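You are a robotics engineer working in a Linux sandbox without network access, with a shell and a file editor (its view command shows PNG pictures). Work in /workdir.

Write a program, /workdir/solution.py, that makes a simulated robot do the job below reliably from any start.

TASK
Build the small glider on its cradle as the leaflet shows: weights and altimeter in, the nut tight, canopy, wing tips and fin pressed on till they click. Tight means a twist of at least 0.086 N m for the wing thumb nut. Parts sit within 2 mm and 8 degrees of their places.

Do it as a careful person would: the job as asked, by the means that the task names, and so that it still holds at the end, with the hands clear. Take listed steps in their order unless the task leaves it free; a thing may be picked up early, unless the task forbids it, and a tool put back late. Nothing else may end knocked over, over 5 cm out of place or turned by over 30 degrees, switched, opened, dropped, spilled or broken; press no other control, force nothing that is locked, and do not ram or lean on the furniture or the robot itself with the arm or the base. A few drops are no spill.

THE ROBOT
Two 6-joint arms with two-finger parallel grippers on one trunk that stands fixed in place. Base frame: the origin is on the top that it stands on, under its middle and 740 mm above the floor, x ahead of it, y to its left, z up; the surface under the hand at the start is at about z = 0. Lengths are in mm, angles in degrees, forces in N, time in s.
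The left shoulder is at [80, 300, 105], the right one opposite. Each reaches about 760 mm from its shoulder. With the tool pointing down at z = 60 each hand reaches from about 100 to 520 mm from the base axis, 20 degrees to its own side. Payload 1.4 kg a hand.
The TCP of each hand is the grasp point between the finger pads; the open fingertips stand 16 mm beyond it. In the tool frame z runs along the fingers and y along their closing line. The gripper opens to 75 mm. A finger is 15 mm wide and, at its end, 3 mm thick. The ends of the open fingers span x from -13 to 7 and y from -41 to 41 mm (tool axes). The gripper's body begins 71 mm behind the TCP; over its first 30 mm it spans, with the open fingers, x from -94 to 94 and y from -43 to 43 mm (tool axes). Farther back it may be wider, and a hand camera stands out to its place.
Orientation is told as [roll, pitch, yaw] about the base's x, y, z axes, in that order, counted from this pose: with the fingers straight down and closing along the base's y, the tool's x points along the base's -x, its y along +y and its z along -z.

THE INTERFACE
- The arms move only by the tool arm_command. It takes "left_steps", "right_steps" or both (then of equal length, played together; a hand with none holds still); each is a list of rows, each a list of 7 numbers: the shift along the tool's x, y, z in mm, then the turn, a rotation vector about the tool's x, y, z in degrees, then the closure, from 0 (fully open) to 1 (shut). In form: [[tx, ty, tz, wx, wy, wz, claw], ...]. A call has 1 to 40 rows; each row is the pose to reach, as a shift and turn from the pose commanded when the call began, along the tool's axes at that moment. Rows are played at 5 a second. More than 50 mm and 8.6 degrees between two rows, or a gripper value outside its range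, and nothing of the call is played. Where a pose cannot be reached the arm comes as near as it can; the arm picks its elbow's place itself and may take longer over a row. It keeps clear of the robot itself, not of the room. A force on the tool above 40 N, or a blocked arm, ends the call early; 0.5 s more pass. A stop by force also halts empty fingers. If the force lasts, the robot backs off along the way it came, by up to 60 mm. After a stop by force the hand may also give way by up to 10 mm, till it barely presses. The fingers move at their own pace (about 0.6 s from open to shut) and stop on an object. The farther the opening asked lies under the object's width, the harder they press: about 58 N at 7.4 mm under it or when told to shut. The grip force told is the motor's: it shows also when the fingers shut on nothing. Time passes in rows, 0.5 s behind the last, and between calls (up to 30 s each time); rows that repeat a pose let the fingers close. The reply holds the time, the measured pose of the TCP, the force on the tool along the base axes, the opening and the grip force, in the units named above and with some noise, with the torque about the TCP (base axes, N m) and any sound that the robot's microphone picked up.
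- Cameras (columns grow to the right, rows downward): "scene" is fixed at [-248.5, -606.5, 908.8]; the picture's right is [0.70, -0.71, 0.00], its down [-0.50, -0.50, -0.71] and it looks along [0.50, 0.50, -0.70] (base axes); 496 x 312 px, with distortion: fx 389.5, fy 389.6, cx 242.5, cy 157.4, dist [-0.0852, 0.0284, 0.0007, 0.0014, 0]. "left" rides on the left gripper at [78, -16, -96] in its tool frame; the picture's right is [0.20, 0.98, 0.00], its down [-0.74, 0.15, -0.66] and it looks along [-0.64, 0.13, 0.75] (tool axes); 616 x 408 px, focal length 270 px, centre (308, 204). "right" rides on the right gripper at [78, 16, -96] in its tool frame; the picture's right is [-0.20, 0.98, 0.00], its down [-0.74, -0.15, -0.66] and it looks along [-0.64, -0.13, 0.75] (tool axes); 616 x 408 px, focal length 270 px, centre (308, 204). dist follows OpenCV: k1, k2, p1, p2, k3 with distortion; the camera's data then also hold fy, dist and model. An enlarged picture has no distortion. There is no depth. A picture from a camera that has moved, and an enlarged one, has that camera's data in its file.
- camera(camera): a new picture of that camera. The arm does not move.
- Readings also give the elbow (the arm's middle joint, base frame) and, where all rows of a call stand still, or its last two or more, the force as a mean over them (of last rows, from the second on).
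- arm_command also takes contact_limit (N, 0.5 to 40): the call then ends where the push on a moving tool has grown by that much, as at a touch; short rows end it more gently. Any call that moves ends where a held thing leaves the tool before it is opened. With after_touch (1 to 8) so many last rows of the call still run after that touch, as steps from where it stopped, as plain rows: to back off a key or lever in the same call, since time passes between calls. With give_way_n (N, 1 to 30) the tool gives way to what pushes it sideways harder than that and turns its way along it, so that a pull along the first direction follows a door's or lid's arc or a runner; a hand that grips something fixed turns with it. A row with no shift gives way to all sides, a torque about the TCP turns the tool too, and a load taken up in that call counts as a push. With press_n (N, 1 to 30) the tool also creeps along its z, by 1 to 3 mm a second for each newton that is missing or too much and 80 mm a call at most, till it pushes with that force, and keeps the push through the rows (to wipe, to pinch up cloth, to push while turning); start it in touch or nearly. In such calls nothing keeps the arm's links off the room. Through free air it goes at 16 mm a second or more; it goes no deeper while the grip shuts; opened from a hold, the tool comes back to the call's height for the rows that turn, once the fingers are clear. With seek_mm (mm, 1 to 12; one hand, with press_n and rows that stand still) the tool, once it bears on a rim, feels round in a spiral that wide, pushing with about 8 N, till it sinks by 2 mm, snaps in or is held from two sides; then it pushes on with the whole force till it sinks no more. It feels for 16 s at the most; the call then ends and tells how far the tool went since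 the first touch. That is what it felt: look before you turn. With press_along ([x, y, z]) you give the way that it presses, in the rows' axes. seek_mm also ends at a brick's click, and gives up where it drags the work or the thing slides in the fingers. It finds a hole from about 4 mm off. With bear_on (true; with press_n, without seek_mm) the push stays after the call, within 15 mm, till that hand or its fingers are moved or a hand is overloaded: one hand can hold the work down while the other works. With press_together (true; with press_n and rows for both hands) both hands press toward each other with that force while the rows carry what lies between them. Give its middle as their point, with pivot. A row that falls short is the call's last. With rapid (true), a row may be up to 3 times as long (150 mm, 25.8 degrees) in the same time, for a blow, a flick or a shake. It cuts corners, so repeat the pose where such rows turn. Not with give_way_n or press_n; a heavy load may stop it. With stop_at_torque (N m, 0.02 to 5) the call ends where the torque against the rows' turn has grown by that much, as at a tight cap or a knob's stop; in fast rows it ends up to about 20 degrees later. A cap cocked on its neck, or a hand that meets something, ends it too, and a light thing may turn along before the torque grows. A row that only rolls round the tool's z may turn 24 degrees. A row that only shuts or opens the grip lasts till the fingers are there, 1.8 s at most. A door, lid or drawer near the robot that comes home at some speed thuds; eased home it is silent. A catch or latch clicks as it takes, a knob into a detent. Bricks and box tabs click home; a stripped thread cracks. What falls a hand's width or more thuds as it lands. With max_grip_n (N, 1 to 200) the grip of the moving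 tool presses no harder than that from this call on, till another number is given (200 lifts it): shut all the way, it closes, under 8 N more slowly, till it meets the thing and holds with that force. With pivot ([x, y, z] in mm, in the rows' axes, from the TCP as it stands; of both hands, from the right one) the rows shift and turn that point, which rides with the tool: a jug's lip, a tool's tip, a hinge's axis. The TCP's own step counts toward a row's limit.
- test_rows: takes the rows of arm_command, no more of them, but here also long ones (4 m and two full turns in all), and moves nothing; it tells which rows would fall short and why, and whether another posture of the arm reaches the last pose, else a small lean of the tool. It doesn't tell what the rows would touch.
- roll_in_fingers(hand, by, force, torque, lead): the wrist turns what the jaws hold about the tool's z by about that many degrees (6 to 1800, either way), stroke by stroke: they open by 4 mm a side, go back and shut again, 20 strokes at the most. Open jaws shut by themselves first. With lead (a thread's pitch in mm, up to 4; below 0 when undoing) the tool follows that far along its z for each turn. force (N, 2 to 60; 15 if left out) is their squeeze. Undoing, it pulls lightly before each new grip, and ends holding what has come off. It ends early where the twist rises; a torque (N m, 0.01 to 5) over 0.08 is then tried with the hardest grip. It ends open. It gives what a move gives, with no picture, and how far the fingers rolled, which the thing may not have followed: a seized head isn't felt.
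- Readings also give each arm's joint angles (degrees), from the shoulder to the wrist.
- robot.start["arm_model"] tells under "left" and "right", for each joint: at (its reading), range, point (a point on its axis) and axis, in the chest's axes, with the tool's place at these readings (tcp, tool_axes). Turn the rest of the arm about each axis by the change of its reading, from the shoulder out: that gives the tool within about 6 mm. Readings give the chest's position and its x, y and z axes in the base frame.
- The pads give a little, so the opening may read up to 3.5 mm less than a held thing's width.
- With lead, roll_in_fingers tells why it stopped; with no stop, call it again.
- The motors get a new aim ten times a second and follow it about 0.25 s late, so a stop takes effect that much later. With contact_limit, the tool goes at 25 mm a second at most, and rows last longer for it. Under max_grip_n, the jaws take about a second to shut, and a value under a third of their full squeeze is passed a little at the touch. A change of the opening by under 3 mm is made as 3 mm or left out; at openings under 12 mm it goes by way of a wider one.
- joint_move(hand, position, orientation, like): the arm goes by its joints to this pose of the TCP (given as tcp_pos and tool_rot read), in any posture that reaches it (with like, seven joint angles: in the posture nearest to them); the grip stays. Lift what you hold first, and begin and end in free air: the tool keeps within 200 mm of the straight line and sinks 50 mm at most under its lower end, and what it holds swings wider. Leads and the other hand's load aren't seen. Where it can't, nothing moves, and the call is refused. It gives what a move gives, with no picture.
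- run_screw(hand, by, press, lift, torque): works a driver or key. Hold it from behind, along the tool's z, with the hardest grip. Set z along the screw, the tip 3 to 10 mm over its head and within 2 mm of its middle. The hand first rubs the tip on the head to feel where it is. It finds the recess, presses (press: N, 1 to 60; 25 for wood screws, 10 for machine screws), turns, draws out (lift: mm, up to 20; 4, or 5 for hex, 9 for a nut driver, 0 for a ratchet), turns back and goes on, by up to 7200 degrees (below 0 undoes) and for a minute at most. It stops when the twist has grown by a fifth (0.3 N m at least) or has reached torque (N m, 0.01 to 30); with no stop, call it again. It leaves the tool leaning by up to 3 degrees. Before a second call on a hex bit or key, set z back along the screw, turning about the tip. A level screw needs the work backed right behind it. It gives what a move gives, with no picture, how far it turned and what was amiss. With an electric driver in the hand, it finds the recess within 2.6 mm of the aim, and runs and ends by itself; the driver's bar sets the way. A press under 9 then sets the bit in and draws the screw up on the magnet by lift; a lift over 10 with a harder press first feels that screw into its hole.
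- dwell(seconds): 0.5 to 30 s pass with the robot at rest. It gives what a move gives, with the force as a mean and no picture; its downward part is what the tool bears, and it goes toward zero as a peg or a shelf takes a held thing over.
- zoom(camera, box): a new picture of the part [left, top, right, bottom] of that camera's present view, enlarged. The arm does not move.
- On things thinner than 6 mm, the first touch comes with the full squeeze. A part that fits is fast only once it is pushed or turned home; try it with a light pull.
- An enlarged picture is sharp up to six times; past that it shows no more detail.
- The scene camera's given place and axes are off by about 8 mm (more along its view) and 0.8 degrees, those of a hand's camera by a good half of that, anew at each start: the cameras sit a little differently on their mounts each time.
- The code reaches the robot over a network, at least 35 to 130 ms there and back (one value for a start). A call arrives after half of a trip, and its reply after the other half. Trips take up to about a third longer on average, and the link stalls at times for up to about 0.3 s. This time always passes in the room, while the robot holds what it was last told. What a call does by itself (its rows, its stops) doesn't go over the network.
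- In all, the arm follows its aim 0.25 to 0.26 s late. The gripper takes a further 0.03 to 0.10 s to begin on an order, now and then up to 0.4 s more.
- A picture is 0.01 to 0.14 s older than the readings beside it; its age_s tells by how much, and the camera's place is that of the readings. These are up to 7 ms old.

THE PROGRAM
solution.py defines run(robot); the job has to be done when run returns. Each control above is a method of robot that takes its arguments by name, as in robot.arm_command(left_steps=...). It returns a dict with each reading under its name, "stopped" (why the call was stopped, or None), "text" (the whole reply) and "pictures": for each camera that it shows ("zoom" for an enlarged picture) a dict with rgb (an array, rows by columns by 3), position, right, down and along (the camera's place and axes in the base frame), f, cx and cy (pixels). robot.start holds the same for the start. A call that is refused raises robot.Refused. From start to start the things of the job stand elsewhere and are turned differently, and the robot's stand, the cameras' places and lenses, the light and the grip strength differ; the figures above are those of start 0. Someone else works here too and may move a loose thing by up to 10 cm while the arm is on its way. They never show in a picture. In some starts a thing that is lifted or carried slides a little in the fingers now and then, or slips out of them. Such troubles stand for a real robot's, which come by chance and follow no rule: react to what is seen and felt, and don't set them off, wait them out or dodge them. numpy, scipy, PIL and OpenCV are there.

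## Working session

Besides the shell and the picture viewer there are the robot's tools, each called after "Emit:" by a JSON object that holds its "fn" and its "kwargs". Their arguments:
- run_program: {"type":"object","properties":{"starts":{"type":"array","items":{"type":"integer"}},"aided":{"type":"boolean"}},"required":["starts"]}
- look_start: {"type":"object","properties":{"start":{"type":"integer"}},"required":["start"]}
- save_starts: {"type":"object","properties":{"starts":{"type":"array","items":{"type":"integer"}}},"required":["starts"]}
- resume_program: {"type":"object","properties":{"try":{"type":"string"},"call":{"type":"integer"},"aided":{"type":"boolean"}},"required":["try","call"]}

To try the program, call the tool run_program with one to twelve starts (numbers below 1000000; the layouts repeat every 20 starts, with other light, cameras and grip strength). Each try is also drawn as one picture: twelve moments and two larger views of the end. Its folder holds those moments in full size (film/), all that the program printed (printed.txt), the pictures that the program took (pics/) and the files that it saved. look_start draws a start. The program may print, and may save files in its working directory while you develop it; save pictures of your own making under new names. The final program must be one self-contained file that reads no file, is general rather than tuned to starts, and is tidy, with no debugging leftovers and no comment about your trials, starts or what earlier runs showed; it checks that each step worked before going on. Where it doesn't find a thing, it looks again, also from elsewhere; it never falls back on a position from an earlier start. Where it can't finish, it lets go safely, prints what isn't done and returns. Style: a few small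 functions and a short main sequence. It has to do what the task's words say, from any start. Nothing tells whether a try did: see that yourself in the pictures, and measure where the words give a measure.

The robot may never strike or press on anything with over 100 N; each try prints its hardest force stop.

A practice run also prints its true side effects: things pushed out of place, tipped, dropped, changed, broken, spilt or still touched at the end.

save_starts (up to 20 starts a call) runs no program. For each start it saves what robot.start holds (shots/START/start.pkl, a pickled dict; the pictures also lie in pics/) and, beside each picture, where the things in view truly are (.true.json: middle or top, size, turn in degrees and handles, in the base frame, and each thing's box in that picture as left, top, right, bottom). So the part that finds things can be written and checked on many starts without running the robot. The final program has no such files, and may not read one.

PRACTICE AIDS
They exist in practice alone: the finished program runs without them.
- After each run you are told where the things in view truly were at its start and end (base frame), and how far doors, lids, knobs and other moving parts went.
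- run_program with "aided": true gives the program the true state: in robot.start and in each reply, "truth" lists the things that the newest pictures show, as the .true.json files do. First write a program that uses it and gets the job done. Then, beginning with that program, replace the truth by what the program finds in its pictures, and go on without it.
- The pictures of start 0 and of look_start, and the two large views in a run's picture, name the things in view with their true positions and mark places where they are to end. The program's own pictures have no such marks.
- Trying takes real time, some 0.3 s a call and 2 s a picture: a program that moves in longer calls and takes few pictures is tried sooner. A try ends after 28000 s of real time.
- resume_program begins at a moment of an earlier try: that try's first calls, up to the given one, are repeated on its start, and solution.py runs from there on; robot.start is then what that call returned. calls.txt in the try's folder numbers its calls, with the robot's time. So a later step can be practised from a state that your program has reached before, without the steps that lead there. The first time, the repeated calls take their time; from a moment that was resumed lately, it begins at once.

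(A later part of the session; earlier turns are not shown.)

```bash
cd /workdir && ls && wc -l src/* && cat build.py && cat ed.py && cat tplan.py
```

```text
__pycache__
arm0.py
ba.pkl
ba.py
ba2.py
build.py
dev.py
e.py
ed.py
ff.py
final.py
fingerP.pkl
fr.py
g.py
glider.py
kin.py
lg.py
mc.py
model0.py
old
ov.py
pf.py
pics
rec.py
rect.py
resume.txt
rp.py
runs
sc.py
sc2.py
sheet.py
shots
show.py
solution.py
src
start0
t.py
tab.py
tplan.py
vis.py
  213 src/a_geom.py
  230 src/b_kit.py
  176 src/c_pic.py
  194 src/d_arm.py
  213 src/e_see.py
  144 src/f_plan.py
  131 src/g_move.py
  349 src/h_skills.py
  116 src/i_main.py
   87 src/z_dev.py
 1853 total
import glob,sys,re
src=''.join(open(f).read() for f in sorted(glob.glob('/workdir/src/[a-y]_*.py')))
open('/workdir/glider.py','w').write(src+open('/workdir/src/z_dev.py').read())
final=''.join(l for l in src.splitlines(True) if not re.match(r'\s*(note|checkpoint)\(',l)).rstrip()+'\n'
compile(final,'final','exec'); open('/workdir/final.py','w').write(final)
open('/workdir/solution.py','w').write(final if sys.argv[1:]==['final'] else "import sys, shutil\nshutil.copy('/workdir/glider.py', 'glider_used.py')\nsys.path.insert(0, '/workdir')\nfrom glider import run\n")
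def sub(p,*pairs):
    p='/workdir/src/'+p; s=open(p).read()
    for a,b in pairs:
        assert a in s,(p,a); s=s.replace(a,b)
    open(p,'w').write(s)
def cut(p,start,end,new):
    p='/workdir/src/'+p; s=open(p).read(); i=s.index(start); j=s.index(end,i) if end else len(s)
    open(p,'w').write(s[:i]+new+s[j:])
from glider import *
import json,sys,time
def setup(s):
    st=pickle.load(open(f'shots/{s}/start.pkl','rb'))
    class R: start=st
    b=Bench(R); th={}
    for c in ['scene','left','right']:
        for t in json.load(open(f'shots/{s}/pics/000_{c}.true.json'))['things']: th[(t['name'],tuple(t['centre']))]=t
    th=list(th.values()); F=np.array([t for t in th if 'fusel' in t['name']][0]['centre'])*[1,1,0]
    for a in b.arms: a.calibration=Calibration(np.r_[a.base[:3,3]-F,0,0,0],spread(1,1))
    W=[t for t in th if 'weight' in t['name']]
    for p in b.parts:
        if p.pose is None:
            t=(W.pop() if W else None) if 'weight' in p.name else ([t for t in th if p.name in t['name']] or [None])[0]
            if t: p.pose=p.lying(p.rests[1 if t['tilt'] else 0],np.array(t['centre'])-F,t['yaw']+90)
    return b,F
if __name__=='__main__':
  DEV['quiet']=True
  for s in map(int,sys.argv[1:]):
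    b,F=setup(s); out=[]; t0=time.time()
    for p in b.parts:
        txt=''
        for leg in range(4 if p.pose is not None else 0):
            try: arm,g,T,place=plan_carry(b,p,True)
            except Setback as e: txt+='FAIL'; break
            txt+='%s%d'%(arm.side[0],round(np.degrees(np.arccos(min(1,abs(T[2,2]))))))
            if place is None: break
            p.pose=place; txt+='>(%d,%d,%d%s)'%(*p.middle[:2],np.degrees(np.arctan2(place[1,0],place[0,0])),'' if place[2,2]**2>.9 else 'L')
        p.pose=p.goal; out.append(p.name[:4]+':'+txt)
    print(s,F[:2],' '.join(out),'%.0fs'%(time.time()-t0),flush=True)
```

```bash
cd /workdir && cat src/a_geom.py src/b_kit.py
```

```text
"""Builds the small glider on its cradle, guided by the two hand cameras.

Lengths are in mm and angles in degrees. Poses are 4x4 matrices in the frame of the rigging board: its origin lies on
the table under the middle of the fuselage, x runs to the tail and z up. A step is a shift and a rotation vector.
"""
import itertools
from contextlib import suppress
from dataclasses import dataclass

import cv2
import numpy as np
from numpy.linalg import inv, norm
from scipy.linalg import block_diag
from scipy.spatial import ConvexHull
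from scipy.spatial.transform import Rotation

X, Y, Z = np.eye(3)
STILL = np.zeros(6)


class Setback(Exception):
    """Something did not go as planned; the step has to be taken up again."""


class Impasse(Exception):
    """The job cannot go on."""


# ------------------------------------------------------------------------------------------------------------- poses

def unit(v):
    return v / np.maximum(norm(v, axis=-1, keepdims=True), 1e-12)


def pose(shift=(0, 0, 0), turn=(0, 0, 0)):
    shift, turn = np.broadcast_arrays(np.array(shift, float), np.array(turn, float))
    T = np.tile(np.eye(4), shift.shape[:-1] + (1, 1))
    T[..., :3, :3] = Rotation.from_rotvec(np.radians(turn).reshape(-1, 3)).as_matrix().reshape(turn.shape + (3,))
    T[..., :3, 3] = shift
    return T


def turned(axis, angle):
    return pose(turn=np.multiply.outer(angle, axis))


def frame(origin, x, y, z):
    T = pose(origin)
    T[:3, :3] = Rotation.from_matrix(np.transpose([x, y, z])).as_matrix()
    return T


def raised(T, height):
    return pose(np.multiply.outer(height, Z)) @ T


def apply(T, points):
    return points @ np.swapaxes(T[..., :3, :3], -1, -2) + T[..., None, :3, 3]


def nudged(T, step):
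    """The pose after a step along the outer axes, turned about its own origin."""
    out = pose(turn=step[..., 3:]) @ T
    out[..., :3, 3] = T[..., :3, 3] + step[..., :3]
    return out


def step_between(A, B):
    R = B[..., :3, :3] @ np.swapaxes(A[..., :3, :3], -1, -2)
    turn = np.degrees(Rotation.from_matrix(R.reshape(-1, 3, 3)).as_rotvec()).reshape(R.shape[:-1])
    return np.concatenate([B[..., :3, 3] - A[..., :3, 3], turn], -1)


def off_line(point, a, b):
    """The distance from the stretch between a and b."""
    share = np.clip(((point - a) * (b - a)).sum(-1) / ((b - a) ** 2).sum(-1), 0, 1)
    return norm(point - a - share[..., None] * (b - a), axis=-1)


def spread(shift, turn):
    return np.repeat([shift, turn], 3).astype(float)


# ------------------------------------------------------------------------------------------------------------ shapes

HUES = dict(red=(0, 13, 0.4), orange=(19, 13, 0.5), brass=(62, 34, 0.3), tan=(33, 16, 0.25), yellow=(50, 14, 0.4),
            green=(120, 25, 0.3), teal=(176, 16, 0.25), blue=(220, 22, 0.3))  # hue, half width, least saturation
COLOURS = ["line", "plain", "printed", "dark", *HUES]


class Solid:
    """The convex hull of some points, grown by a fillet. Only the edges of exact solids are matched in pictures."""

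    def __init__(self, points, colour, fillet=0.0, exact=True):
        self.points, self.colour, self.fillet = np.array(points, float), colour, fillet
        hull = ConvexHull(self.points)
        normals = hull.equations[:, :3]
        self.planes = np.unique(hull.equations.round(5), axis=0) - [0, 0, 0, fillet]
        self.edges = [(*np.delete(face, k), normals[i], normals[j])
                      for i, face in enumerate(hull.simplices) for k, j in enumerate(hull.neighbors[i])
                      if i < j and normals[i] @ normals[j] < 0.99995]
        self.exact = exact
        self.low, self.high = self.points.min(0) - fillet, self.points.max(0) + fillet
        self.corners = self.points + 0.8 * fillet * np.sign(self.points - (self.low + self.high) / 2)
        self.faces = hull.simplices

    def skin(self, spacing):
        """Points all over the surface."""
        points = [self.corners]
        for face in self.corners[self.faces]:
            n = int(np.ptp(face, axis=0).max() / spacing) + 1
            points.append(np.array([(i, j, n - i - j) for i in range(n + 1) for j in range(n + 1 - i)]) @ face / n)
        points = np.vstack(points)
        return points[np.unique((points / spacing).round(), axis=0, return_index=True)[1]]


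class Mark:
    """A line on an upper face: the rim of a hole or a change of colour."""
    colour, fillet, exact, planes = "line", 0.0, True, None

    def __init__(self, points, closed=True):
        self.points = np.array(points, float)
        self.edges = [(i, (i + 1) % len(points), Z, Z) for i in range(len(points) - (not closed))]


class Shape:
    def __init__(self, pieces):
        rows = [(p.points[a], p.points[b], n, m, p.fillet, COLOURS.index(p.colour), p.exact)
                for p in pieces for a, b, n, m in p.edges]
        self.a, self.b, self.n1, self.n2, self.fillet, self.colour, self.exact = map(np.array, zip(*rows))
        self.crease = (((self.n1 * self.n2).sum(1) < 0.8) & (self.fillet < 0.9)) | (self.colour == 0)
        self.solids = [p for p in pieces if p.planes is not None]
        self.corners = np.vstack([p.corners for p in self.solids])
        self.low, self.high = self.corners.min(0), self.corners.max(0)
        self.middle = (self.low + self.high) / 2

    def skin(self, spacing):
        return np.vstack([solid.skin(spacing) for solid in self.solids])

    def distance(self, points, reach):
        """How far the points lie outside the shape, up to the reach."""
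        out = np.full(points.shape[:-1], float(reach))
        near = ((points > self.low - reach) & (points < self.high + reach)).all(-1)
        points, found = points[near], out[near]
        for solid in self.solids if len(points) else ():
            i = np.flatnonzero(((points > solid.low - reach) & (points < solid.high + reach)).all(1))
            found[i] = np.minimum(found[i], (points[i] @ solid.planes[:, :3].T + solid.planes[:, 3]).max(1))
        out[near] = found
        return out

    def hides(self, eye, points, margin):
        """Which points lie behind the shape, grown by the margin, as seen from the eye."""
        hidden = np.zeros(len(points), bool)
        lengths, rays = norm(points - eye, axis=1), unit(points - eye)
        to = np.array([(p.low + p.high) / 2 for p in self.solids]) - eye
        radii = np.array([norm(p.high - p.low) / 2 for p in self.solids]) + 2 * abs(margin)
        along = rays @ to.T
        near = ((to ** 2).sum(1) - along ** 2 < radii ** 2) & (along - radii < lengths[:, None])
        for k in np.flatnonzero(near.any(0)):
            i, planes = np.flatnonzero(near[:, k] & ~hidden), self.solids[k].planes
            slope = rays[i] @ planes[:, :3].T
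            growth = margin - 0.45 * self.solids[k].fillet
            t = -(planes[:, :3] @ eye + planes[:, 3] - growth) / np.where(abs(slope) < 1e-9, 1e-9, slope)
            enter, leave = np.where(slope < 0, t, 0).max(1), np.where(slope < 0, np.inf, t).min(1)
            hidden[i] = enter < np.minimum(leave, lengths[i])
        return hidden

    def outline(self, eye, spacing):
        """Points along the edges that face the eye, about so many radians apart."""
        a, b = self.a, self.b
        ray = (a + b) / 2 - eye
        facing1, facing2 = -(self.n1 * unit(ray)).sum(1), -(self.n2 * unit(ray)).sum(1)
        rim = (facing1 > 0) != (facing2 > 0)
        mirroring = (self.colour == COLOURS.index("teal")) & (np.maximum(facing1, facing2) < 0.5)
        shown = self.exact & ((rim & ~mirroring) | ((facing1 > 0) & self.crease))
        side = np.cross(b - a, ray)
        count = np.minimum(norm(side, axis=1) / (ray ** 2).sum(1) / spacing, 150) * shown
        total = np.cumsum(count)
        marks = np.arange(0.5, total[-1])
        e = np.searchsorted(total, marks)
        t = (total[e] - marks) / count[e]
        mean, side = unit(self.n1 + self.n2)[e], unit(side)[e]
        side *= np.sign((side * mean).sum(1) + 1e-9)[:, None]
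        point = a[e] + t[:, None] * (b - a)[e] + self.fillet[e, None] * np.where(rim[e, None], side, mean)
        return dict(point=point, along=unit(b - a)[e], out=side, colour=self.colour[e], rim=rim[e])


def box(x, y, z, colour, fillet=0.3, exact=True):
    return Solid(list(itertools.product(*[(min(v) + fillet, max(v) - fillet) for v in (x, y, z)])), colour, fillet, exact)


def ring(x, y, z, radius, count=24):
    angles = np.arange(count) * 2 * np.pi / count
    return np.c_[x + radius * np.cos(angles), y + radius * np.sin(angles), np.full(count, z)]


def drum(height, radius, colour, fillet=0.2):
    return Solid(np.r_[ring(0, 0, fillet, radius - fillet), ring(0, 0, height - fillet, radius - fillet)], colour, fillet)


def pin(x, y, foot, top, radius):
    levels = (foot, radius), (top - 1.1 * radius, radius), (top, 0.45 * radius)
    return Solid(np.vstack([ring(x, y, z, r, 12) for z, r in levels]), "plain")


def mirrored(points):
    return [(x, side * y, z) for x, y, z in points for side in (1, -1)]


def oblong(x, y, z):
    return Mark([(x[0], y[0], z), (x[1], y[0], z), (x[1], y[1], z), (x[0], y[1], z)])


# ----------------------------------------------------------------------------------------------------------- the kit

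BOARD_X, BOARD_Y, BOARD_TOP = (-205, 325), (-470, 530), 9.0


def floor_height(points):
    x, y = points[..., 0], points[..., 1]
    return BOARD_TOP * ((x > BOARD_X[0]) & (x < BOARD_X[1]) & (y > BOARD_Y[0]) & (y < BOARD_Y[1]))


def board_shape():
    pieces = [box((-193.2, -181.1), (-11.9, 11.9), (9, 45.6), "blue"), box((181.4, 192.4), (-7.7, 7.7), (9, 55.7), "blue"),
              oblong(BOARD_X, BOARD_Y, BOARD_TOP), box((-156, -114), (-275, -265), (9, 19), "tan", exact=False),
              box((-142, -128), (-117, -103), (9, 19), "tan", exact=False)]
    pieces += [box((x - 0.5, x + 0.5), BOARD_Y, (0, BOARD_TOP), "tan", exact=False) for x in BOARD_X]
    pieces += [box(BOARD_X, (y - 0.5, y + 0.5), (0, BOARD_TOP), "tan", exact=False) for y in BOARD_Y]
    for x, floor, top, inner in (((-144.3, -126.2), 34, 47, 15.6), ((-38.9, -20.8), 34, 47, 15.6), ((109.5, 127.7), 51, 58, 5.1)):
        pieces.append(box(x, (-29.85, 29.85), (9, floor), "blue"))
        pieces += [box(x, (side * inner, side * 29.85), (floor, top), "blue") for side in (1, -1)]
    for side, tip in ((1, 330.2), (-1, -345.2)):
        pieces += [box((-59.9, -20.2), (side * 152.1, side * 175.7), (9, 74), "blue"),
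                   box((45, 115), -265 + side * np.array([105, 115]), (9, 23), "tan"),
                   box((25, 95), 220 + side * np.array([40, 50]), (9, 23), "tan"),
                   box((-87, -43), (tip - 8, tip + 8), (9, 19), "tan", exact=False),
                   box((-72, -46), tip + side * np.array([70, 78]), (9, 44), "tan", exact=False)]
    return Shape(pieces)


def leaflet_shape():
    return Shape([Solid([(x, y, z) for y in (105, 525) for x, z in ((130, 9), (322, 9), (255, 276), (235, 276))], "printed", exact=False)])


def mast_shape():
    return Shape([Solid(np.r_[ring(0, 0, 0, radius, 8), ring(0, 0, top, radius, 8)], "dark", exact=False) for radius, top in ((55, 25), (28, 700))])


def fuselage_shape():
    body = [(-70.45, 12.5, 35.5), (-70.45, 12.5, 72.8), (-9.1, 12.5, 72.8), (-12.1, 12.5, 35.5), (28.15, 12.5, 49.35), (28.15, 12.5, 60.1)]
    nose = [(-154.5, 12.5, 35.5), (-154.5, 12.5, 59.5), (-178.5, 4.5, 48.5), (-178.5, 4.5, 44.5)]
    boom = np.r_[ring(54.6, 0, 29.6, 3.35, 16), ring(54.6, 0, 134.6, 3.35, 16)][:, ::-1]
    return Shape([box((-149.65, -76.6), (-10.56, 10.56), (52, 56), "tan", 0.7), oblong((-105.4, -82.8), (-6.2, 6.2), 56),
                  Mark(ring(-137.1, 0, 56, 6.35)), Mark(ring(-119.2, 0, 56, 6.35)),
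                  box((-156, -69), (-14, 14), (34, 52), "plain", 1.5, exact=False),
                  Solid(mirrored(body), "plain", 1.5), Solid(mirrored(nose), "plain", 1.5, exact=False), Solid(boom, "dark"),
                  pin(-34, 0, 74.3, 95.25, 2.5), pin(-56, 0, 74.3, 81.35, 2), box((131.65, 180), (-9, 9), (57.1, 60.7), "dark"),
                  pin(143.6, 0, 60.7, 71.2, 2), pin(167.6, 0, 60.7, 71.2, 2)])


def wing_shape():
    profile = [(-29, 0), (-29, 1.9), (-22, 6.3), (-10, 7.45), (8, 5.95), (29, 0.8), (29, 0)]
    pieces = [box((-29, 29), (-16, 16), (0, 7.35), "plain"), Mark(ring(-16, 0, 7.35, 2.38)), Mark(ring(6, 0, 7.35, 2.87))]
    for side in (1, -1):
        pieces += [Solid([(x, side * y, z) for x, z in profile for y in (16, 155.8)], "yellow"),
                   box((-29, 29), (side * 155.8, side * 180), (0, 4.2), "plain")]
        pieces += [pin(x, side * 168.1, 4.2, 11.4, 2) for x in (-13, 13)]
        pieces += [Mark([(x, side * y, z + 0.05) for x, z in profile[1:-1]], closed=False) for y in (100, 117.8)]
    return Shape(pieces)


def tip_shape(colour, side):
    root = [(-28, 1.75), (27.3, 1.75), (-25, 6.4), (-12, 9.55), (27.3, 2.95)]
    end = [(-8.1, 34), (25.4, 34), (-6.1, 36.85), (1.9, 38.75), (25.4, 35.2)]
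    blade = [(x, side * y, z) for y, section in ((11.35, root), (94.9, end)) for x, z in section]
    return Shape([box((-28, 28), (-side * 11.5, side * 11.35), (0, 8.45), colour), Solid(blade, colour),
                  Mark(ring(13, 0, 8.45, 2.33)), Mark(ring(-13, 0, 8.45, 2.33))])


def tailplane_shape():
    plate = mirrored([(x, y, z) for x, y in ((-24, 9.9), (-4.1, 80), (24, 80)) for z in (0, 2.6)])
    return Shape([Solid(plate, "yellow"), Mark(ring(12, 0, 2.6, 2.3)), Mark(ring(-12, 0, 2.6, 2.3))])


def fin_shape():
    blade = mirrored([(-23.9, 1.43, 8.8), (23.7, 1.43, 8.8), (6.1, 1.43, 67.7), (28.75, 1.43, 67.7)])
    return Shape([box((-24, 24), (-6.5, 6.5), (0, 8.8), "orange"), Solid(blade, "orange")])


def canopy_shape():
    profile = [(-39.15, 1.2), (39.15, 1.2), (-39.15, 8.15), (-34, 14.7), (-23, 17.15), (0, 18.8), (39.15, 19.85)]
    return Shape([Solid(mirrored([(x, 12.4, z) for x, z in profile]), "teal", 1.2)])


def nut_shape():
    wheel = np.vstack([ring(0, 0, z, radius) for z, radius in ((5, 11.15), (11.6, 11.15), (12.1, 10.55))])
    return Shape([Solid(wheel, "orange", 0.9), drum(4.2, 6.95, "orange"), Mark(ring(0, 0, 13, 2.8))])


def weight_shape():
    return Shape([Solid(np.vstack([ring(0, 0, z, r) for z, r in ((0, 4.9), (1, 5.9), (25, 5.9), (26, 4.9))]), "brass")])


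SLIM, BULKY = (-6.2, -27.3, -51, -94), (-6.2, -34, -78, -94)  # the back of a finger as cameras see it, and as things meet it


def finger_shape(side, backs=SLIM):
    """A finger in the tool's frame, with its inner face at y = 0."""
    sections = zip((16, -12.5, -49.3, -66), backs, (5.2, 7, 8.7, 2), (5.8, 7.1, 8.7, 9.2), (2.5, 6.6, 20.2, 25))
    rings = [[(back, 0, z), (front, 0, z), (back, side * thick, z), (outer, side * thick, z)] for z, back, front, outer, thick in sections]
    shape = Shape([Solid(a + b, "dark", exact=k < 2) for k, (a, b) in enumerate(zip(rings, rings[1:]))])
    shape.crease[:] = False
    return shape


FINGERS = {side: finger_shape(side) for side in (1, -1)}
HAND_BODY = Shape([box((-94, 10), (-45, 45), (-101, -68), "dark", exact=False),
                   box((-80, -8), (-36, 36), (-215, -101), "dark", exact=False)])


@dataclass
class Grasp:
    tool: np.ndarray  # the tool's pose in the thing's frame
    width: float
    cost: float


def pinches(point, closing, width, most_lean=40, depths=(4,), cost=0.0, approach=-Z):
    """Grasps that reach as far as the point, leaning about the closing line."""
    grasps = []
    for side, lean, depth in itertools.product((1, -1), range(-most_lean, most_lean + 1, 5), depths):
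        back = depth * np.cos(np.radians(lean)) + 6 * abs(np.sin(np.radians(lean)))
        place = frame(point - back * approach, np.cross(side * closing, approach), side * closing, approach)
        price = cost + (lean / 25) ** 2 + (max(depths) - depth) / 3
        grasps.append(Grasp(place @ turned(Y, lean) @ pose((0.6, 0, depth - 16)), width, price))
    return grasps


@dataclass(eq=False)
class Thing:
    name: str
    shape: Shape
    pose: np.ndarray = None
    slack: np.ndarray = None  # how far it may have left that pose, as a step along its slack axes
    colour: str = None
    grasps: list = ()
    twins: np.ndarray = None  # the moves of its own frame that leave it looking the same
    rests: list = ()  # the ways it can lie, as turns from upright
    seat: np.ndarray = None  # its place in the frame of the thing that carries it
    carrier: "Thing" = None
    entry: float = 0.0  # how far above its seat it first meets its hole or pins
    drop: float = 0.0  # how far above its seat it is let go
    aside: float = 0.0  # how far along x it keeps off its place on the way in
    deeper: float = 0.0  # how much lower than planned the fingers try to get
    tilts: tuple = (0,)  # how far its rear edge may be raised on the way in, for the arm to reach
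    button: tuple = None  # where to push on it, if it has to click
    overhangs: bool = False  # a push on it would lift the glider's nose
    proud: float = 0.0  # how far above its seat it rests till it is screwed down
    leeway: float = 0.0  # how much nearer than to other things the hand may come to it
    heading: float = 0.0  # the turn of its slack axes about the vertical
    placed: bool = False
    done: bool = False
    sighting: tuple = None  # the last picture in which it was found

    def lying(self, rest, place, yaw):
        """Its pose when it lies on the board or the table with its middle over the place."""
        T = turned(Z, yaw) @ rest @ pose(-self.shape.middle)
        return pose((*place[:2], floor_height(place) - apply(T, self.shape.corners)[:, 2].min())) @ T

    def yaws(self, rest, step):
        """The turns about the vertical that tell its ways of lying apart."""
        round_thing = len(self.twins) > 8 and abs(rest[2, 2]) > 0.9
        return range(0, 1 if round_thing else 180 if len(self.twins) > 1 else 360, step)

    @property
    def middle(self):
        return apply(self.pose, self.shape.middle[None])[0]

    @property
    def goal(self):
        return self.carrier.pose @ self.seat

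    @property
    def firmness(self):
        """The inverse covariance of its pose."""
        axes = np.kron(np.eye(2), turned(Z, self.heading)[:3, :3])
        return axes / np.maximum(self.slack, 0.01) ** 2 @ axes.T

    def tilted(self, angle):
        """Its pose over the seat, tilted about its front edge."""
        front = pose(self.shape.low[0] * X)
        return self.goal @ front @ turned(Y, -angle) @ inv(front)


LYING = np.array([1.5, 1.5, 0.15, 0.2, 0.2, 3.0])
MOUNTED = np.array([0.6, 0.6, 0.3, 0.4, 0.2, 0.3])
SEATED = np.array([0.5, 0.5, 1.5, 1, 1, 2])
GRIPPED = np.array([0.7, 1.5, 0.15, 0.4, 0.4, 0.5])  # these three have y along the line on which the fingers close
HELD = np.array([0.35, 0.35, 0.7, 0.4, 1, 0.3])
SLID = np.array([4, 0.4, 4, 0.4, 10, 0.3])


def twins(height, count, flips=True):
    turns = turned(Z, np.arange(count) * 360 / count)
    return np.concatenate([turns, turns @ pose((0, 0, height), 180 * X)]) if flips else turns


def make_kit():
    """The fixtures, and the parts in the leaflet's order. Parts that stand loose have no pose until they are found."""
    fuselage = Thing("fuselage", fuselage_shape(), pose(), MOUNTED)
    fixtures = [Thing("board", board_shape(), pose(), STILL, leeway=1.2), Thing("leaflet", leaflet_shape(), pose(), STILL), fuselage]
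    upright, on_side, on_end, alone = pose(), turned(X, 90), turned(Y, 90), pose()[None]

    def part(name, colour, shape, grasps, seat, entry, home=None, carrier=fuselage, rests=(upright,), twins=alone, **more):
        home = None if home is None else pose(home)
        return Thing(name, shape, home, LYING, colour, grasps, twins, rests, pose(seat), carrier, entry, **more)

    def weight(name, x):
        grasps = pinches(15 * Z, Y, 12, 90, depths=(4, 1.5)) + pinches(13 * Z + 2.5 * X, Z, 26, 0, cost=1, approach=X)
        return part(name, "brass", weight_shape(), grasps, (x, 0, 40), 16,
                    rests=(upright, on_end), twins=twins(26, 24), drop=5)

    def tip(colour, side, y):
        return part(colour + " wing tip", colour, tip_shape(colour, side), pinches(3.7 * Z, X, 56, 25),
                    (0, side * 168.1, 4.2), 7.2, (-65.1, y, 19.1), wing, button=(0, 0, 8.45))

    altimeter = part("altimeter", "red", Shape([box((-11, 11), (-6, 6), (0, 26), "red", 1.2)]),
                     pinches(15 * Z, Y, 12, 55) + pinches(15 * Z, X, 22, 55, cost=1), (-94.1, 0, 40), 16,
                     rests=(upright, on_side, on_end), twins=twins(26, 2), drop=5)
    canopy = part("canopy", "teal", canopy_shape(), pinches(6 * Z, Y, 27.5), (-113.1, 0, 52), 22, aside=-2, button=(0, 0, 20))
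    wing = part("wing", "yellow", wing_shape(), pinches(1.2 * Z, X, 58, 30), (-40, 0, 74.3), 21, (80, -265, 23), drop=1.5)
    washer = part("washer", "dark", Shape([drum(5.05, 11.05, "dark"), Mark(ring(0, 0, 5.05, 2.85))]),
                  pinches(0.2 * Z, Y, 22, 30), (-34, 0, 81.65), 13.6, (-135.1, -110, 19.05), twins=twins(5.05, 24), drop=2)
    nut = part("nut", "orange", nut_shape(), pinches(3 * Z, Y, 24, 45), (-34, 0, 86.7), 8.5, twins=twins(13, 72, False), drop=4, proud=4.8)
    tailplane = part("tailplane", "yellow", tailplane_shape(), pinches(0.3 * Z, X, 48, 45, depths=(1,)),
                     (155.6, 0, 60.7), 10.5, (60, 220, 23), drop=3.5, deeper=2, tilts=(0, 3, 6, 9), overhangs=True)
    fin = part("fin", "orange", fin_shape(), pinches(18 * Z, Y, 2.9, 50) + pinches(2 * X + 36 * Z, Y, 2.9, 50, cost=1), (155.6, 0, 63.3), 7.9,
               (-135.1, -269.9, 19), button=(9, 0, 67.7), overhangs=True)
    return fixtures, [weight("front weight", -137.1), weight("rear weight", -119.2), altimeter, canopy, wing, washer, nut,
                      tip("green", 1, 330.2), tip("red", -1, -345.2), tailplane, fin]
```

```bash
cd /workdir && cat src/c_pic.py src/d_arm.py
```

```text
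# ---------------------------------------------------------------------------------------------------------- pictures

class Picture:
    def __init__(self, data, grey=None):
        self.f, self.centre = data["f"], np.array([data["cx"], data["cy"]]) - 0.5
        self.read = frame(data["position"], data["right"], data["down"], data["along"])
        self.rgb, self.size = data["rgb"], np.array(data["rgb"].shape[1::-1])
        smooth = cv2.GaussianBlur(self.rgb.astype(np.float32), (0, 0), 0.7)
        self.log = np.log(smooth + 30)
        self.grey = self.white_balance(smooth) if grey is None else grey
        hue, saturation, value = cv2.split(cv2.cvtColor(smooth / self.grey, cv2.COLOR_RGB2HSV))
        masks = [np.ones_like(hue)] * 3 + [np.clip((0.75 - value) / 0.2, 0, 1)]
        for middle, width, least in HUES.values():
            off = abs((hue - middle + 180) % 360 - 180)
            masks.append(np.clip((width - off) / 6 + 0.5, 0, 1) * np.clip((saturation - least) / 0.15 + 0.5, 0, 1) * (value > 0.15))
        self.masks = np.array(masks)

    @staticmethod
    def white_balance(smooth):
        pixels = smooth[::4, ::4].reshape(-1, 3)
        top = pixels.max(1)
        dull = (pixels.min(1) > 0.6 * top) & (top >= np.percentile(top, 40))
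        return np.median(pixels[dull] if dull.any() else pixels, axis=0) + 1

    def project(self, points):
        return points[..., :2] / np.maximum(points[..., 2:], 1.0) * self.f + self.centre

    def ray(self, uv):
        return unit(np.r_[(uv - self.centre) / self.f, 1])

    def inside(self, uv, border=4):
        return ((uv > border) & (uv < self.size - 1 - border)).all(-1)

    def lookup(self, maps, colour, uv):
        u, v = np.moveaxis(np.clip(np.rint(uv), 0, self.size - 1).astype(int), -1, 0)
        return maps[colour, v, u]

    def silhouette(self, solids, T):
        """The pixels that solids cover at a pose in the camera's frame."""
        canvas = np.zeros(self.size[::-1], np.uint8)
        for solid in solids:
            corners = apply(T, solid.corners)
            ahead, behind = corners[corners[:, 2] > 8], corners[corners[:, 2] <= 8, None]
            if len(ahead):
                cuts = ahead + (behind - ahead) * (8 - ahead[:, 2:]) / (behind[..., 2:] - ahead[:, 2:])
                corners = np.vstack([ahead, *cuts])
                hull = cv2.convexHull(np.clip(self.project(corners) * 8, -1e6, 1e6).round().astype(np.int32))
                cv2.fillConvexPoly(canvas, hull, 1, shift=3)
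        return canvas

    def edges_near(self, uv, normal, colour, reach):
        """Offsets and strengths of the picture's edges along each normal."""
        steps = np.arange(-reach - 2, reach + 3.0)
        line = uv[:, None] + steps[:, None] * normal[:, None]
        across = normal[:, None, ::-1] * [1, -1]
        profile = sum(cv2.remap(self.log, (line + k * across).astype(np.float32), None, cv2.INTER_LINEAR,
                                borderMode=cv2.BORDER_REPLICATE) for k in (-1.5, 0, 1.5)) / 3
        slope = norm(profile[:, 2:] - profile[:, :-2], axis=2)
        before, here, after = slope[:, :-2], slope[:, 1:-1], slope[:, 2:]
        offset = steps[2:-2] + np.clip((after - before) / np.maximum(2 * (2 * here - before - after), 1e-6), -0.5, 0.5)
        strength = np.maximum(here - 0.035, 0)
        strength = strength / (strength + 0.1) * ((here > before) & (here >= after))
        own = self.lookup(self.masks, colour[:, None], line[:, 2:-2] - 2.5 * normal[:, None])
        return offset, strength * (0.2 + 0.8 * own)


def visible_edges(picture, camera, shape, T, blockers, spacing=6):
    """Samples of a shape's visible edges. 'pull' tells how a shift of each moves it across its edge in the picture."""
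    s = shape.outline((inv(T) @ camera)[:3, 3], spacing / picture.f)
    local, view = s["point"], inv(camera) @ T
    s["point"], s["seen"] = apply(T, local), apply(view, local)
    s["uv"] = picture.project(s["seen"])
    keep = np.flatnonzero((s["seen"][:, 2] > 30) & (s["seen"][:, 2] < 650) & picture.inside(s["uv"]))
    for other, U, margin in [(shape, T, -0.15), *blockers]:
        if len(keep):
            V = inv(U)
            keep = keep[~other.hides((V @ camera)[:3, 3], apply(V, s["point"][keep]), margin)]
    s = {key: values[keep] for key, values in s.items()}
    along, out = (picture.project(s["seen"] + 0.2 * s[key] @ view[:3, :3].T) - s["uv"] for key in ("along", "out"))
    normal = unit(along[:, ::-1] * [1, -1])
    s["normal"] = normal * np.where((normal * out).sum(1) < 0, -1, 1)[:, None]
    s["scale"] = picture.f / s["seen"][:, 2]
    deeper = -(s["normal"] * s["seen"][:, :2]).sum(1) / s["seen"][:, 2]
    s["pull"] = np.c_[s["normal"], deeper] * s["scale"][:, None] @ camera[:3, :3].T
    return s


def sensitivity(samples, T):
    """How a step of the pose T moves the samples across their edges."""
    return np.c_[samples["pull"], np.radians(np.cross(samples["point"] - T[:3, 3], samples["pull"]))]


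def match(offset, strength, expected, sigma):
    """A soft choice among the edges on each normal: their mean offset, and how sure that match is."""
    weight = strength * np.exp(-0.5 * ((offset - expected[:, None]) / sigma[:, None]) ** 2)
    total = weight.sum(1)
    return (weight * offset).sum(1) / (total + 1e-12), total / (total + 0.15)


def hunt(picture, camera, covariance, points, colours):
    """The camera pose, drawn from a wide prior, that puts the points on the borders of their colours."""
    borders = np.zeros_like(picture.masks)
    for colour in np.unique(colours):
        mask = cv2.medianBlur((picture.masks[colour] > 0.5).astype(np.uint8), 3)
        borders[colour] = sum(cv2.distanceTransform(m, cv2.DIST_L2, 3) for m in (mask, 1 - mask))
    random, mean, prior = np.random.default_rng(0), STILL, inv(covariance)
    chosen = random.permutation(len(points))[:250]
    points, colours = points[chosen], colours[chosen]
    for count, cap in zip((6000, 2000, 1500, *[800] * 7), (40, 30, 25, 20, 15, 12, 9, 7, 5, 4)):
        steps = random.multivariate_normal(mean, covariance, count)
        uv = picture.project(apply(inv(nudged(camera, steps)), points))
        cost = np.minimum(picture.lookup(borders, colours, uv) / cap, 1)
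        shaded = (picture.lookup(picture.masks, COLOURS.index("dark"), uv) > 0.5) & (colours != COLOURS.index("dark"))
        cost = np.where(picture.inside(uv), np.where(shaded, np.minimum(cost, 0.7), cost), 0.7).mean(1)
        best = steps[np.argsort(cost + 0.002 * (steps @ prior * steps).sum(1))[:50]]
        mean, covariance = best[:25].mean(0), 1.3 * np.cov(best.T) + 0.03 * covariance
    return nudged(camera, mean)


def fit(pictures, camera, covariance, things, blockers, levels, start=None, held=None, places=None):
    """Fits the camera's pose and the things' poses to the edges in pictures taken from one place.

    The held thing and the blockers ride with the camera. The last unknown lets the held thing look a little swollen or
    shrunk, which would else be taken for its distance. Returns the camera's pose and covariance, and the things' poses.
    """
    count = 7 + 6 * len(things)
    prior = block_diag(inv(covariance), *[thing.firmness for thing in things], 1 / 0.3 ** 2)
    x = np.zeros(count)
    x[:6] = 0 if start is None else step_between(camera, start)
    for k, (thing, T) in enumerate(zip(things, places or ()), 1):
        x[6 * k:6 * k + 6] = step_between(thing.pose, camera @ inv(start) @ T if thing is held else T)

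    def poses():
        eye = nudged(camera, x[:6])
        ride = eye @ inv(camera)
        return eye, ride, [(ride if t is held else np.eye(4)) @ nudged(t.pose, d) for t, d in zip(things, x[6:-1].reshape(-1, 6))]

    for level in levels:
        eye, ride, places = poses()
        batches, x[-1] = [], 0
        for picture, (k, thing) in itertools.product(pictures, enumerate(things)):
            others = [(t.shape, T, 0.0) for t, T in zip(things, places) if t is not thing]
            s = visible_edges(picture, eye, thing.shape, places[k], others + [(b, ride @ U, m) for b, U, m in blockers])
            if len(s["uv"]):
                J = np.zeros((len(s["uv"]), count))
                J[:, :6], J[:, 6 + 6 * k:12 + 6 * k] = -sensitivity(s, eye) * (thing is not held), sensitivity(s, places[k])
                J[:, -1] = s["scale"] * s["rim"] * (thing is held)
                sigma = np.clip(level * s["scale"], 0.8, 12)
                edges = picture.edges_near(s["uv"], s["normal"], s["colour"], int(2.5 * sigma.max()) + 1)
                batches.append((J, *edges, sigma, sigma ** 2 + (0.3 * s["scale"]) ** 2))
        change, hessian = np.zeros(count), prior
        for _ in range(5):
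            hessian, gradient = prior.copy(), -prior @ x
            for J, offset, strength, sigma, variance in batches:
                residual, sure = match(offset, strength, J @ change, sigma)
                hessian += J.T @ (J * (sure / variance)[:, None])
                gradient += J.T @ (residual * sure / variance)
            change = np.linalg.solve(hessian, gradient)
        x += change
    eye, _, places = poses()
    return eye, inv(hessian)[:6, :6], places


def agreement(pictures, camera, shape, T, blockers):
    """The share of a shape's outline that the pictures show where it should be, and the number of samples."""
    found = []
    for picture in pictures:
        s = visible_edges(picture, camera, shape, T, blockers, spacing=3)
        if len(s["uv"]):
            sigma = np.maximum(0.4 * s["scale"], 1.0)
            offset, strength = picture.edges_near(s["uv"], s["normal"], s["colour"], int(2 * sigma.max()) + 1)
            near = (strength * (abs(offset) < 1.5 * sigma[:, None])).max(1)
            found += list(np.minimum(near / 0.35, 1)[s["rim"]])
    return np.mean(found or [0.0]), len(found)


# ---------------------------------------------------------------------------------------------------------- the arms

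SHOULDER, UPPER_ARM, FOREARM, FOREARM_BEND, WRIST = 20.0, 264.0, 252.25, 13.76, 74.0
TOOL = pose(turn=180 * Y) @ pose((44, 0, 166.3))
LOWEST, HIGHEST = np.array([-145, -88, 22, -88, 2, -118]), np.array([145, 118, 175, 88, 178, 118])
STIFFNESS = np.radians([80, 80, 80, 10, 10, 10]) * 1000  # N mm per degree
FRICTION = np.array([0.25, 0.7, 0.55, 0.3, 0.5, 0.4])  # by how much each joint trails its aim
SHAKE = np.array([0.6, 0, 1, -1, 1, 0.8])  # frees the joints from their friction while the tool nearly keeps its place
OPEN = 75.0
FINGERTIP = np.array([5.0, 0, 16])


def forward(q):
    """The tool's pose for joint angles, from the arm's base axis at the height of its shoulder."""
    slopes = np.radians(np.cumsum(q[..., 1:4], -1) - [0, FOREARM_BEND, 0])
    links = np.array([UPPER_ARM, FOREARM, WRIST])
    wrist = np.multiply.outer(SHOULDER + np.sin(slopes) @ links, X) + np.multiply.outer(np.cos(slopes) @ links, Z)
    pitch = np.multiply.outer(q[..., 1:4].sum(-1) - 180, Y)
    return turned(Z, q[..., 0]) @ pose(wrist, pitch) @ turned(X, 90 - q[..., 4]) @ turned(Z, -q[..., 5]) @ TOOL


def inverse(T):
    """The joint angles for a pose of the tool; not numbers where the arm is too short."""
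    W = T @ inv(TOOL)
    bearing = np.degrees(np.arctan2(W[..., 1, 3], W[..., 0, 3]))
    W = turned(Z, -bearing) @ W
    pitch = np.arctan2(W[..., 0, 2], W[..., 2, 2])
    roll, yaw = np.arcsin(np.clip(-W[..., 1, 2], -1, 1)), np.arctan2(W[..., 1, 0], W[..., 1, 1])
    r, z = W[..., 0, 3] - SHOULDER + WRIST * np.sin(pitch), W[..., 2, 3] + WRIST * np.cos(pitch)
    cosine = (r * r + z * z - UPPER_ARM ** 2 - FOREARM ** 2) / (2 * UPPER_ARM * FOREARM)
    bend = np.arccos(np.where(abs(cosine) < 1, cosine, np.nan))
    shoulder = np.degrees(np.arctan2(r, z) - np.arctan2(FOREARM * np.sin(bend), UPPER_ARM + FOREARM * np.cos(bend)))
    elbow = np.degrees(bend) + FOREARM_BEND
    return np.stack([bearing, shoulder, elbow, 180 + np.degrees(pitch) - shoulder - elbow,
                     90 - np.degrees(roll), -np.degrees(yaw)], -1)


def joint_room(q):
    """How far the joints are from their nearest stop."""
    return np.nan_to_num(np.minimum(q - LOWEST, HIGHEST - q).min(-1), nan=-99)


def as_pose(step):
    return pose(step[..., :3], step[..., 3:])


class Calibration:
    """A Kalman filter on what lies between an arm's readings and the truth on the board."""
    OFFSETS, SAG, STAND, FLANGE, LOCAL = slice(0, 6), slice(6, 10), slice(10, 16), slice(16, 22), slice(22, 28)
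    LOCAL_SPREAD = spread(0.8, 0.3)

    def __init__(self, stand, stand_spread):
        self.x = np.zeros(28)
        self.x[self.STAND] = stand
        self.P = np.diag(np.r_[[2.5] * 6, [2] * 4, stand_spread, spread(1.5, 0.5), self.LOCAL_SPREAD] ** 2)
        self.last = np.zeros(6)

    @classmethod
    def bending(cls, q, x):
        slopes = np.sin(np.radians(np.cumsum(q[..., 1:4], -1) - [0, FOREARM_BEND, 0]))
        loads = np.stack([0.6 * slopes[..., 0] + 0.4 * slopes[..., 1], slopes[..., 1] - 1 + 0.3 * slopes[..., 2],
                          slopes[..., 2], np.cos(np.radians(q[..., 4]))], -1)
        return x[..., cls.OFFSETS] + (x[..., cls.SAG] * loads) @ np.eye(6)[1:5]

    def tool(self, q, x=None):
        x = self.x if x is None else x
        return as_pose(x[..., self.STAND]) @ forward(q + self.bending(q, x)) @ as_pose(x[..., self.FLANGE] + x[..., self.LOCAL])

    def joints(self, T):
        q = inverse(inv(as_pose(self.x[self.STAND])) @ T @ inv(as_pose(self.x[self.FLANGE] + self.x[self.LOCAL])))
        return q - self.bending(q - self.bending(q, self.x), self.x)

    def jacobian(self, q, mount):
        return step_between(self.tool(q) @ mount, self.tool(q, self.x + 0.01 * np.eye(28)) @ mount).T / 0.01

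    def predict(self, q, mount):
        """The camera's pose and its covariance. The local error is forgotten as the arm moves on."""
        keep = np.ones(28)
        keep[self.LOCAL] = kept = 0.95 * np.exp(-norm(q - self.last) / 25)
        self.x, self.P, self.last = self.x * keep, self.P * np.outer(keep, keep), q
        self.P[self.LOCAL, self.LOCAL] += np.diag((1 - kept ** 2) * self.LOCAL_SPREAD ** 2)
        H = self.jacobian(q, mount)
        return self.tool(q) @ mount, H @ self.P @ H.T

    def correct(self, q, mount, camera, covariance):
        start = self.x
        for _ in range(3):
            H = self.jacobian(q, mount)
            S = H @ self.P @ H.T
            gain = self.P @ H.T @ inv(S)
            self.x = start + gain @ (step_between(self.tool(q) @ mount, camera) + H @ (self.x - start))
        self.P = self.P - gain @ (S - covariance) @ gain.T


class Arm:
    def __init__(self, robot, side, sounds):
        self.robot, self.side, self.sounds, self.sign = robot, side, sounds, 1 if side == "left" else -1
        model = robot.start["arm_model"][side]
        self.base = pose(np.r_[model["point"][0][:2], model["point"][1][2]] + robot.start["chest position"])
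        self.calibration = self.grey = None
        self.held = self.width = None
        self.ideal = self.anchor = self.grip = None  # its pose in the tool's frame: as planned, since it last slid, as last seen
        self.origin = self.relay = None  # where it came from, and where it is to be put down
        self.lead = np.zeros(6)  # by how much the aim has to lead the joints, against their load
        self.opening = OPEN
        self.take_in(robot.start)
        self.aim = self.haven = self.q  # the commanded joint angles, now and when the hand was last in free air
        self.mount = inv(self.base @ self.read) @ Picture(robot.start["pictures"][side]).read

    def take_in(self, reply):
        self.reply = reply
        self.sounds.append(reply.get("heard") or "")
        turn = Rotation.from_euler("xyz", reply[self.side + "_tool_rot"], degrees=True).as_rotvec(degrees=True)
        self.read = inv(self.base) @ pose(reply[self.side + "_tcp_pos"], turn) @ turned(Y, 180)
        self.q = inverse(self.read)
        self.gap, self.force = reply[self.side + "_finger_gap"], np.array(reply[self.side + "_force"])

    @property
    def tool(self):
        return self.calibration.tool(self.q)

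    @property
    def stand(self):
        return self.calibration.x[Calibration.STAND][:3]

    def joints(self, T):
        return self.calibration.joints(T)

    def room(self, T):
        """How far the arm stays from its joints' stops and from itself at a pose of the tool; not on the other's ground."""
        q, T = self.joints(T), inv(as_pose(self.calibration.x[Calibration.STAND])) @ T
        bearing, slope = np.radians(q[..., 0]), np.radians(q[..., 1])
        outward = np.multiply.outer(np.cos(bearing), X) + np.multiply.outer(np.sin(bearing), Y)
        shoulder = SHOULDER * outward
        elbow = shoulder + UPPER_ARM * (np.sin(slope)[..., None] * outward + np.cos(slope)[..., None] * Z)
        camera, body = T[..., :3, :] @ self.mount[:, 3], T[..., :3, :] @ [-44, 0, -90, 1]
        gaps = off_line(camera, -105 * Z, 0 * Z) - 90, off_line(camera, shoulder, elbow) - 55, off_line(body, shoulder, elbow) - 136
        return np.where(-self.sign * T[..., 1, 3] < 470, np.fmin(joint_room(q), np.min(gaps, 0) / 2), -99)

    def jump(self, q):
        """Goes by the joints, which also makes the commanded pose known."""
        T = self.base @ forward(q) @ turned(Y, 180)
        angles = Rotation.from_matrix(T[:3, :3]).as_euler("xyz", degrees=True)
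        self.take_in(self.robot.joint_move(hand=self.side, position=T[:3, 3].tolist(), orientation=angles.tolist()))
        self.aim = q

    def play(self, path, opening=None, **options):
        """Commands the joint angles of the path, a row for each."""
        self.opening = self.opening if opening is None else opening
        path = np.array(path)
        if joint_room(path).min() < -1:
            raise Setback("the arm cannot reach there")
        starts = np.vstack([self.aim, path[:-1]])
        steps = step_between(forward(starts), forward(path))
        counts = np.maximum(norm(steps[:, :3], axis=1) / 47, norm(steps[:, 3:], axis=1) / 8.2).astype(int) + 1
        path = np.vstack([np.linspace(a, b, count + 1)[1:] for a, b, count in zip(starts, path, counts)])
        for first in range(0, len(path), 20):
            rows = step_between(np.eye(4), inv(forward(self.aim)) @ forward(path[first:first + 20]))
            rows = np.c_[rows, np.full(len(rows), 1 - self.opening / OPEN)]
            self.take_in(self.robot.arm_command(**{self.side + "_steps": rows.tolist()}, **options))
            self.aim = path[first + len(rows) - 1]
            if self.reply["stopped"] or "out of reach" in self.reply["text"]:
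                self.aim = self.q
                raise Setback(self.reply["stopped"] or "the arm fell short")

    def route(self, *points, pace=1.0):
        """Rows from the present aim through the given joint angles, eased in and out."""
        points = np.array([self.aim, *points])
        fine = np.vstack([np.linspace(a, b, 12) for a, b in zip(points, points[1:])])
        steps = step_between(forward(fine[:-1]), forward(fine[1:]))
        way = np.r_[0, np.cumsum(np.maximum(norm(steps[:, :3], axis=1) / 40, norm(steps[:, 3:], axis=1) / 7.5) + 1e-6)] / pace
        speeds = np.minimum(np.minimum(ramp := np.arange(1, int(way[-1]) + 4), ramp[::-1]) / 2.5, 1)
        marks = np.cumsum(speeds) / speeds.sum() * way[-1]
        return np.transpose([np.interp(marks, way, angles) for angles in fine.T])

    @property
    def clicked(self):
        """Whether a part has been heard to snap home, and not to pop off again."""
        heard = " ".join(self.sounds)
        return max(heard.rfind("snap"), heard.rfind("click")) > heard.rfind("pop")

    def square(self, thing, grip, centred=False):
        """Takes it that the thing lies flat between the pads, as near to the grip as that allows."""
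        thing.pose = self.tool @ nudged(self.ideal, step_between(self.ideal, grip) * [1, not centred, 1, 0, 1, 0])
        thing.heading = np.degrees(np.arctan2(-self.tool[0, 1], self.tool[1, 1]))

    def holds(self, width):
        return max(width - 4.5, 0.4) < self.gap < width + 2.5

    def fingers(self, tool, margin):
        parts = [(shape, tool @ pose(side * self.gap / 2 * Y), margin) for side, shape in FINGERS.items()]
        return parts + [(HAND_BODY, tool, margin)]
```

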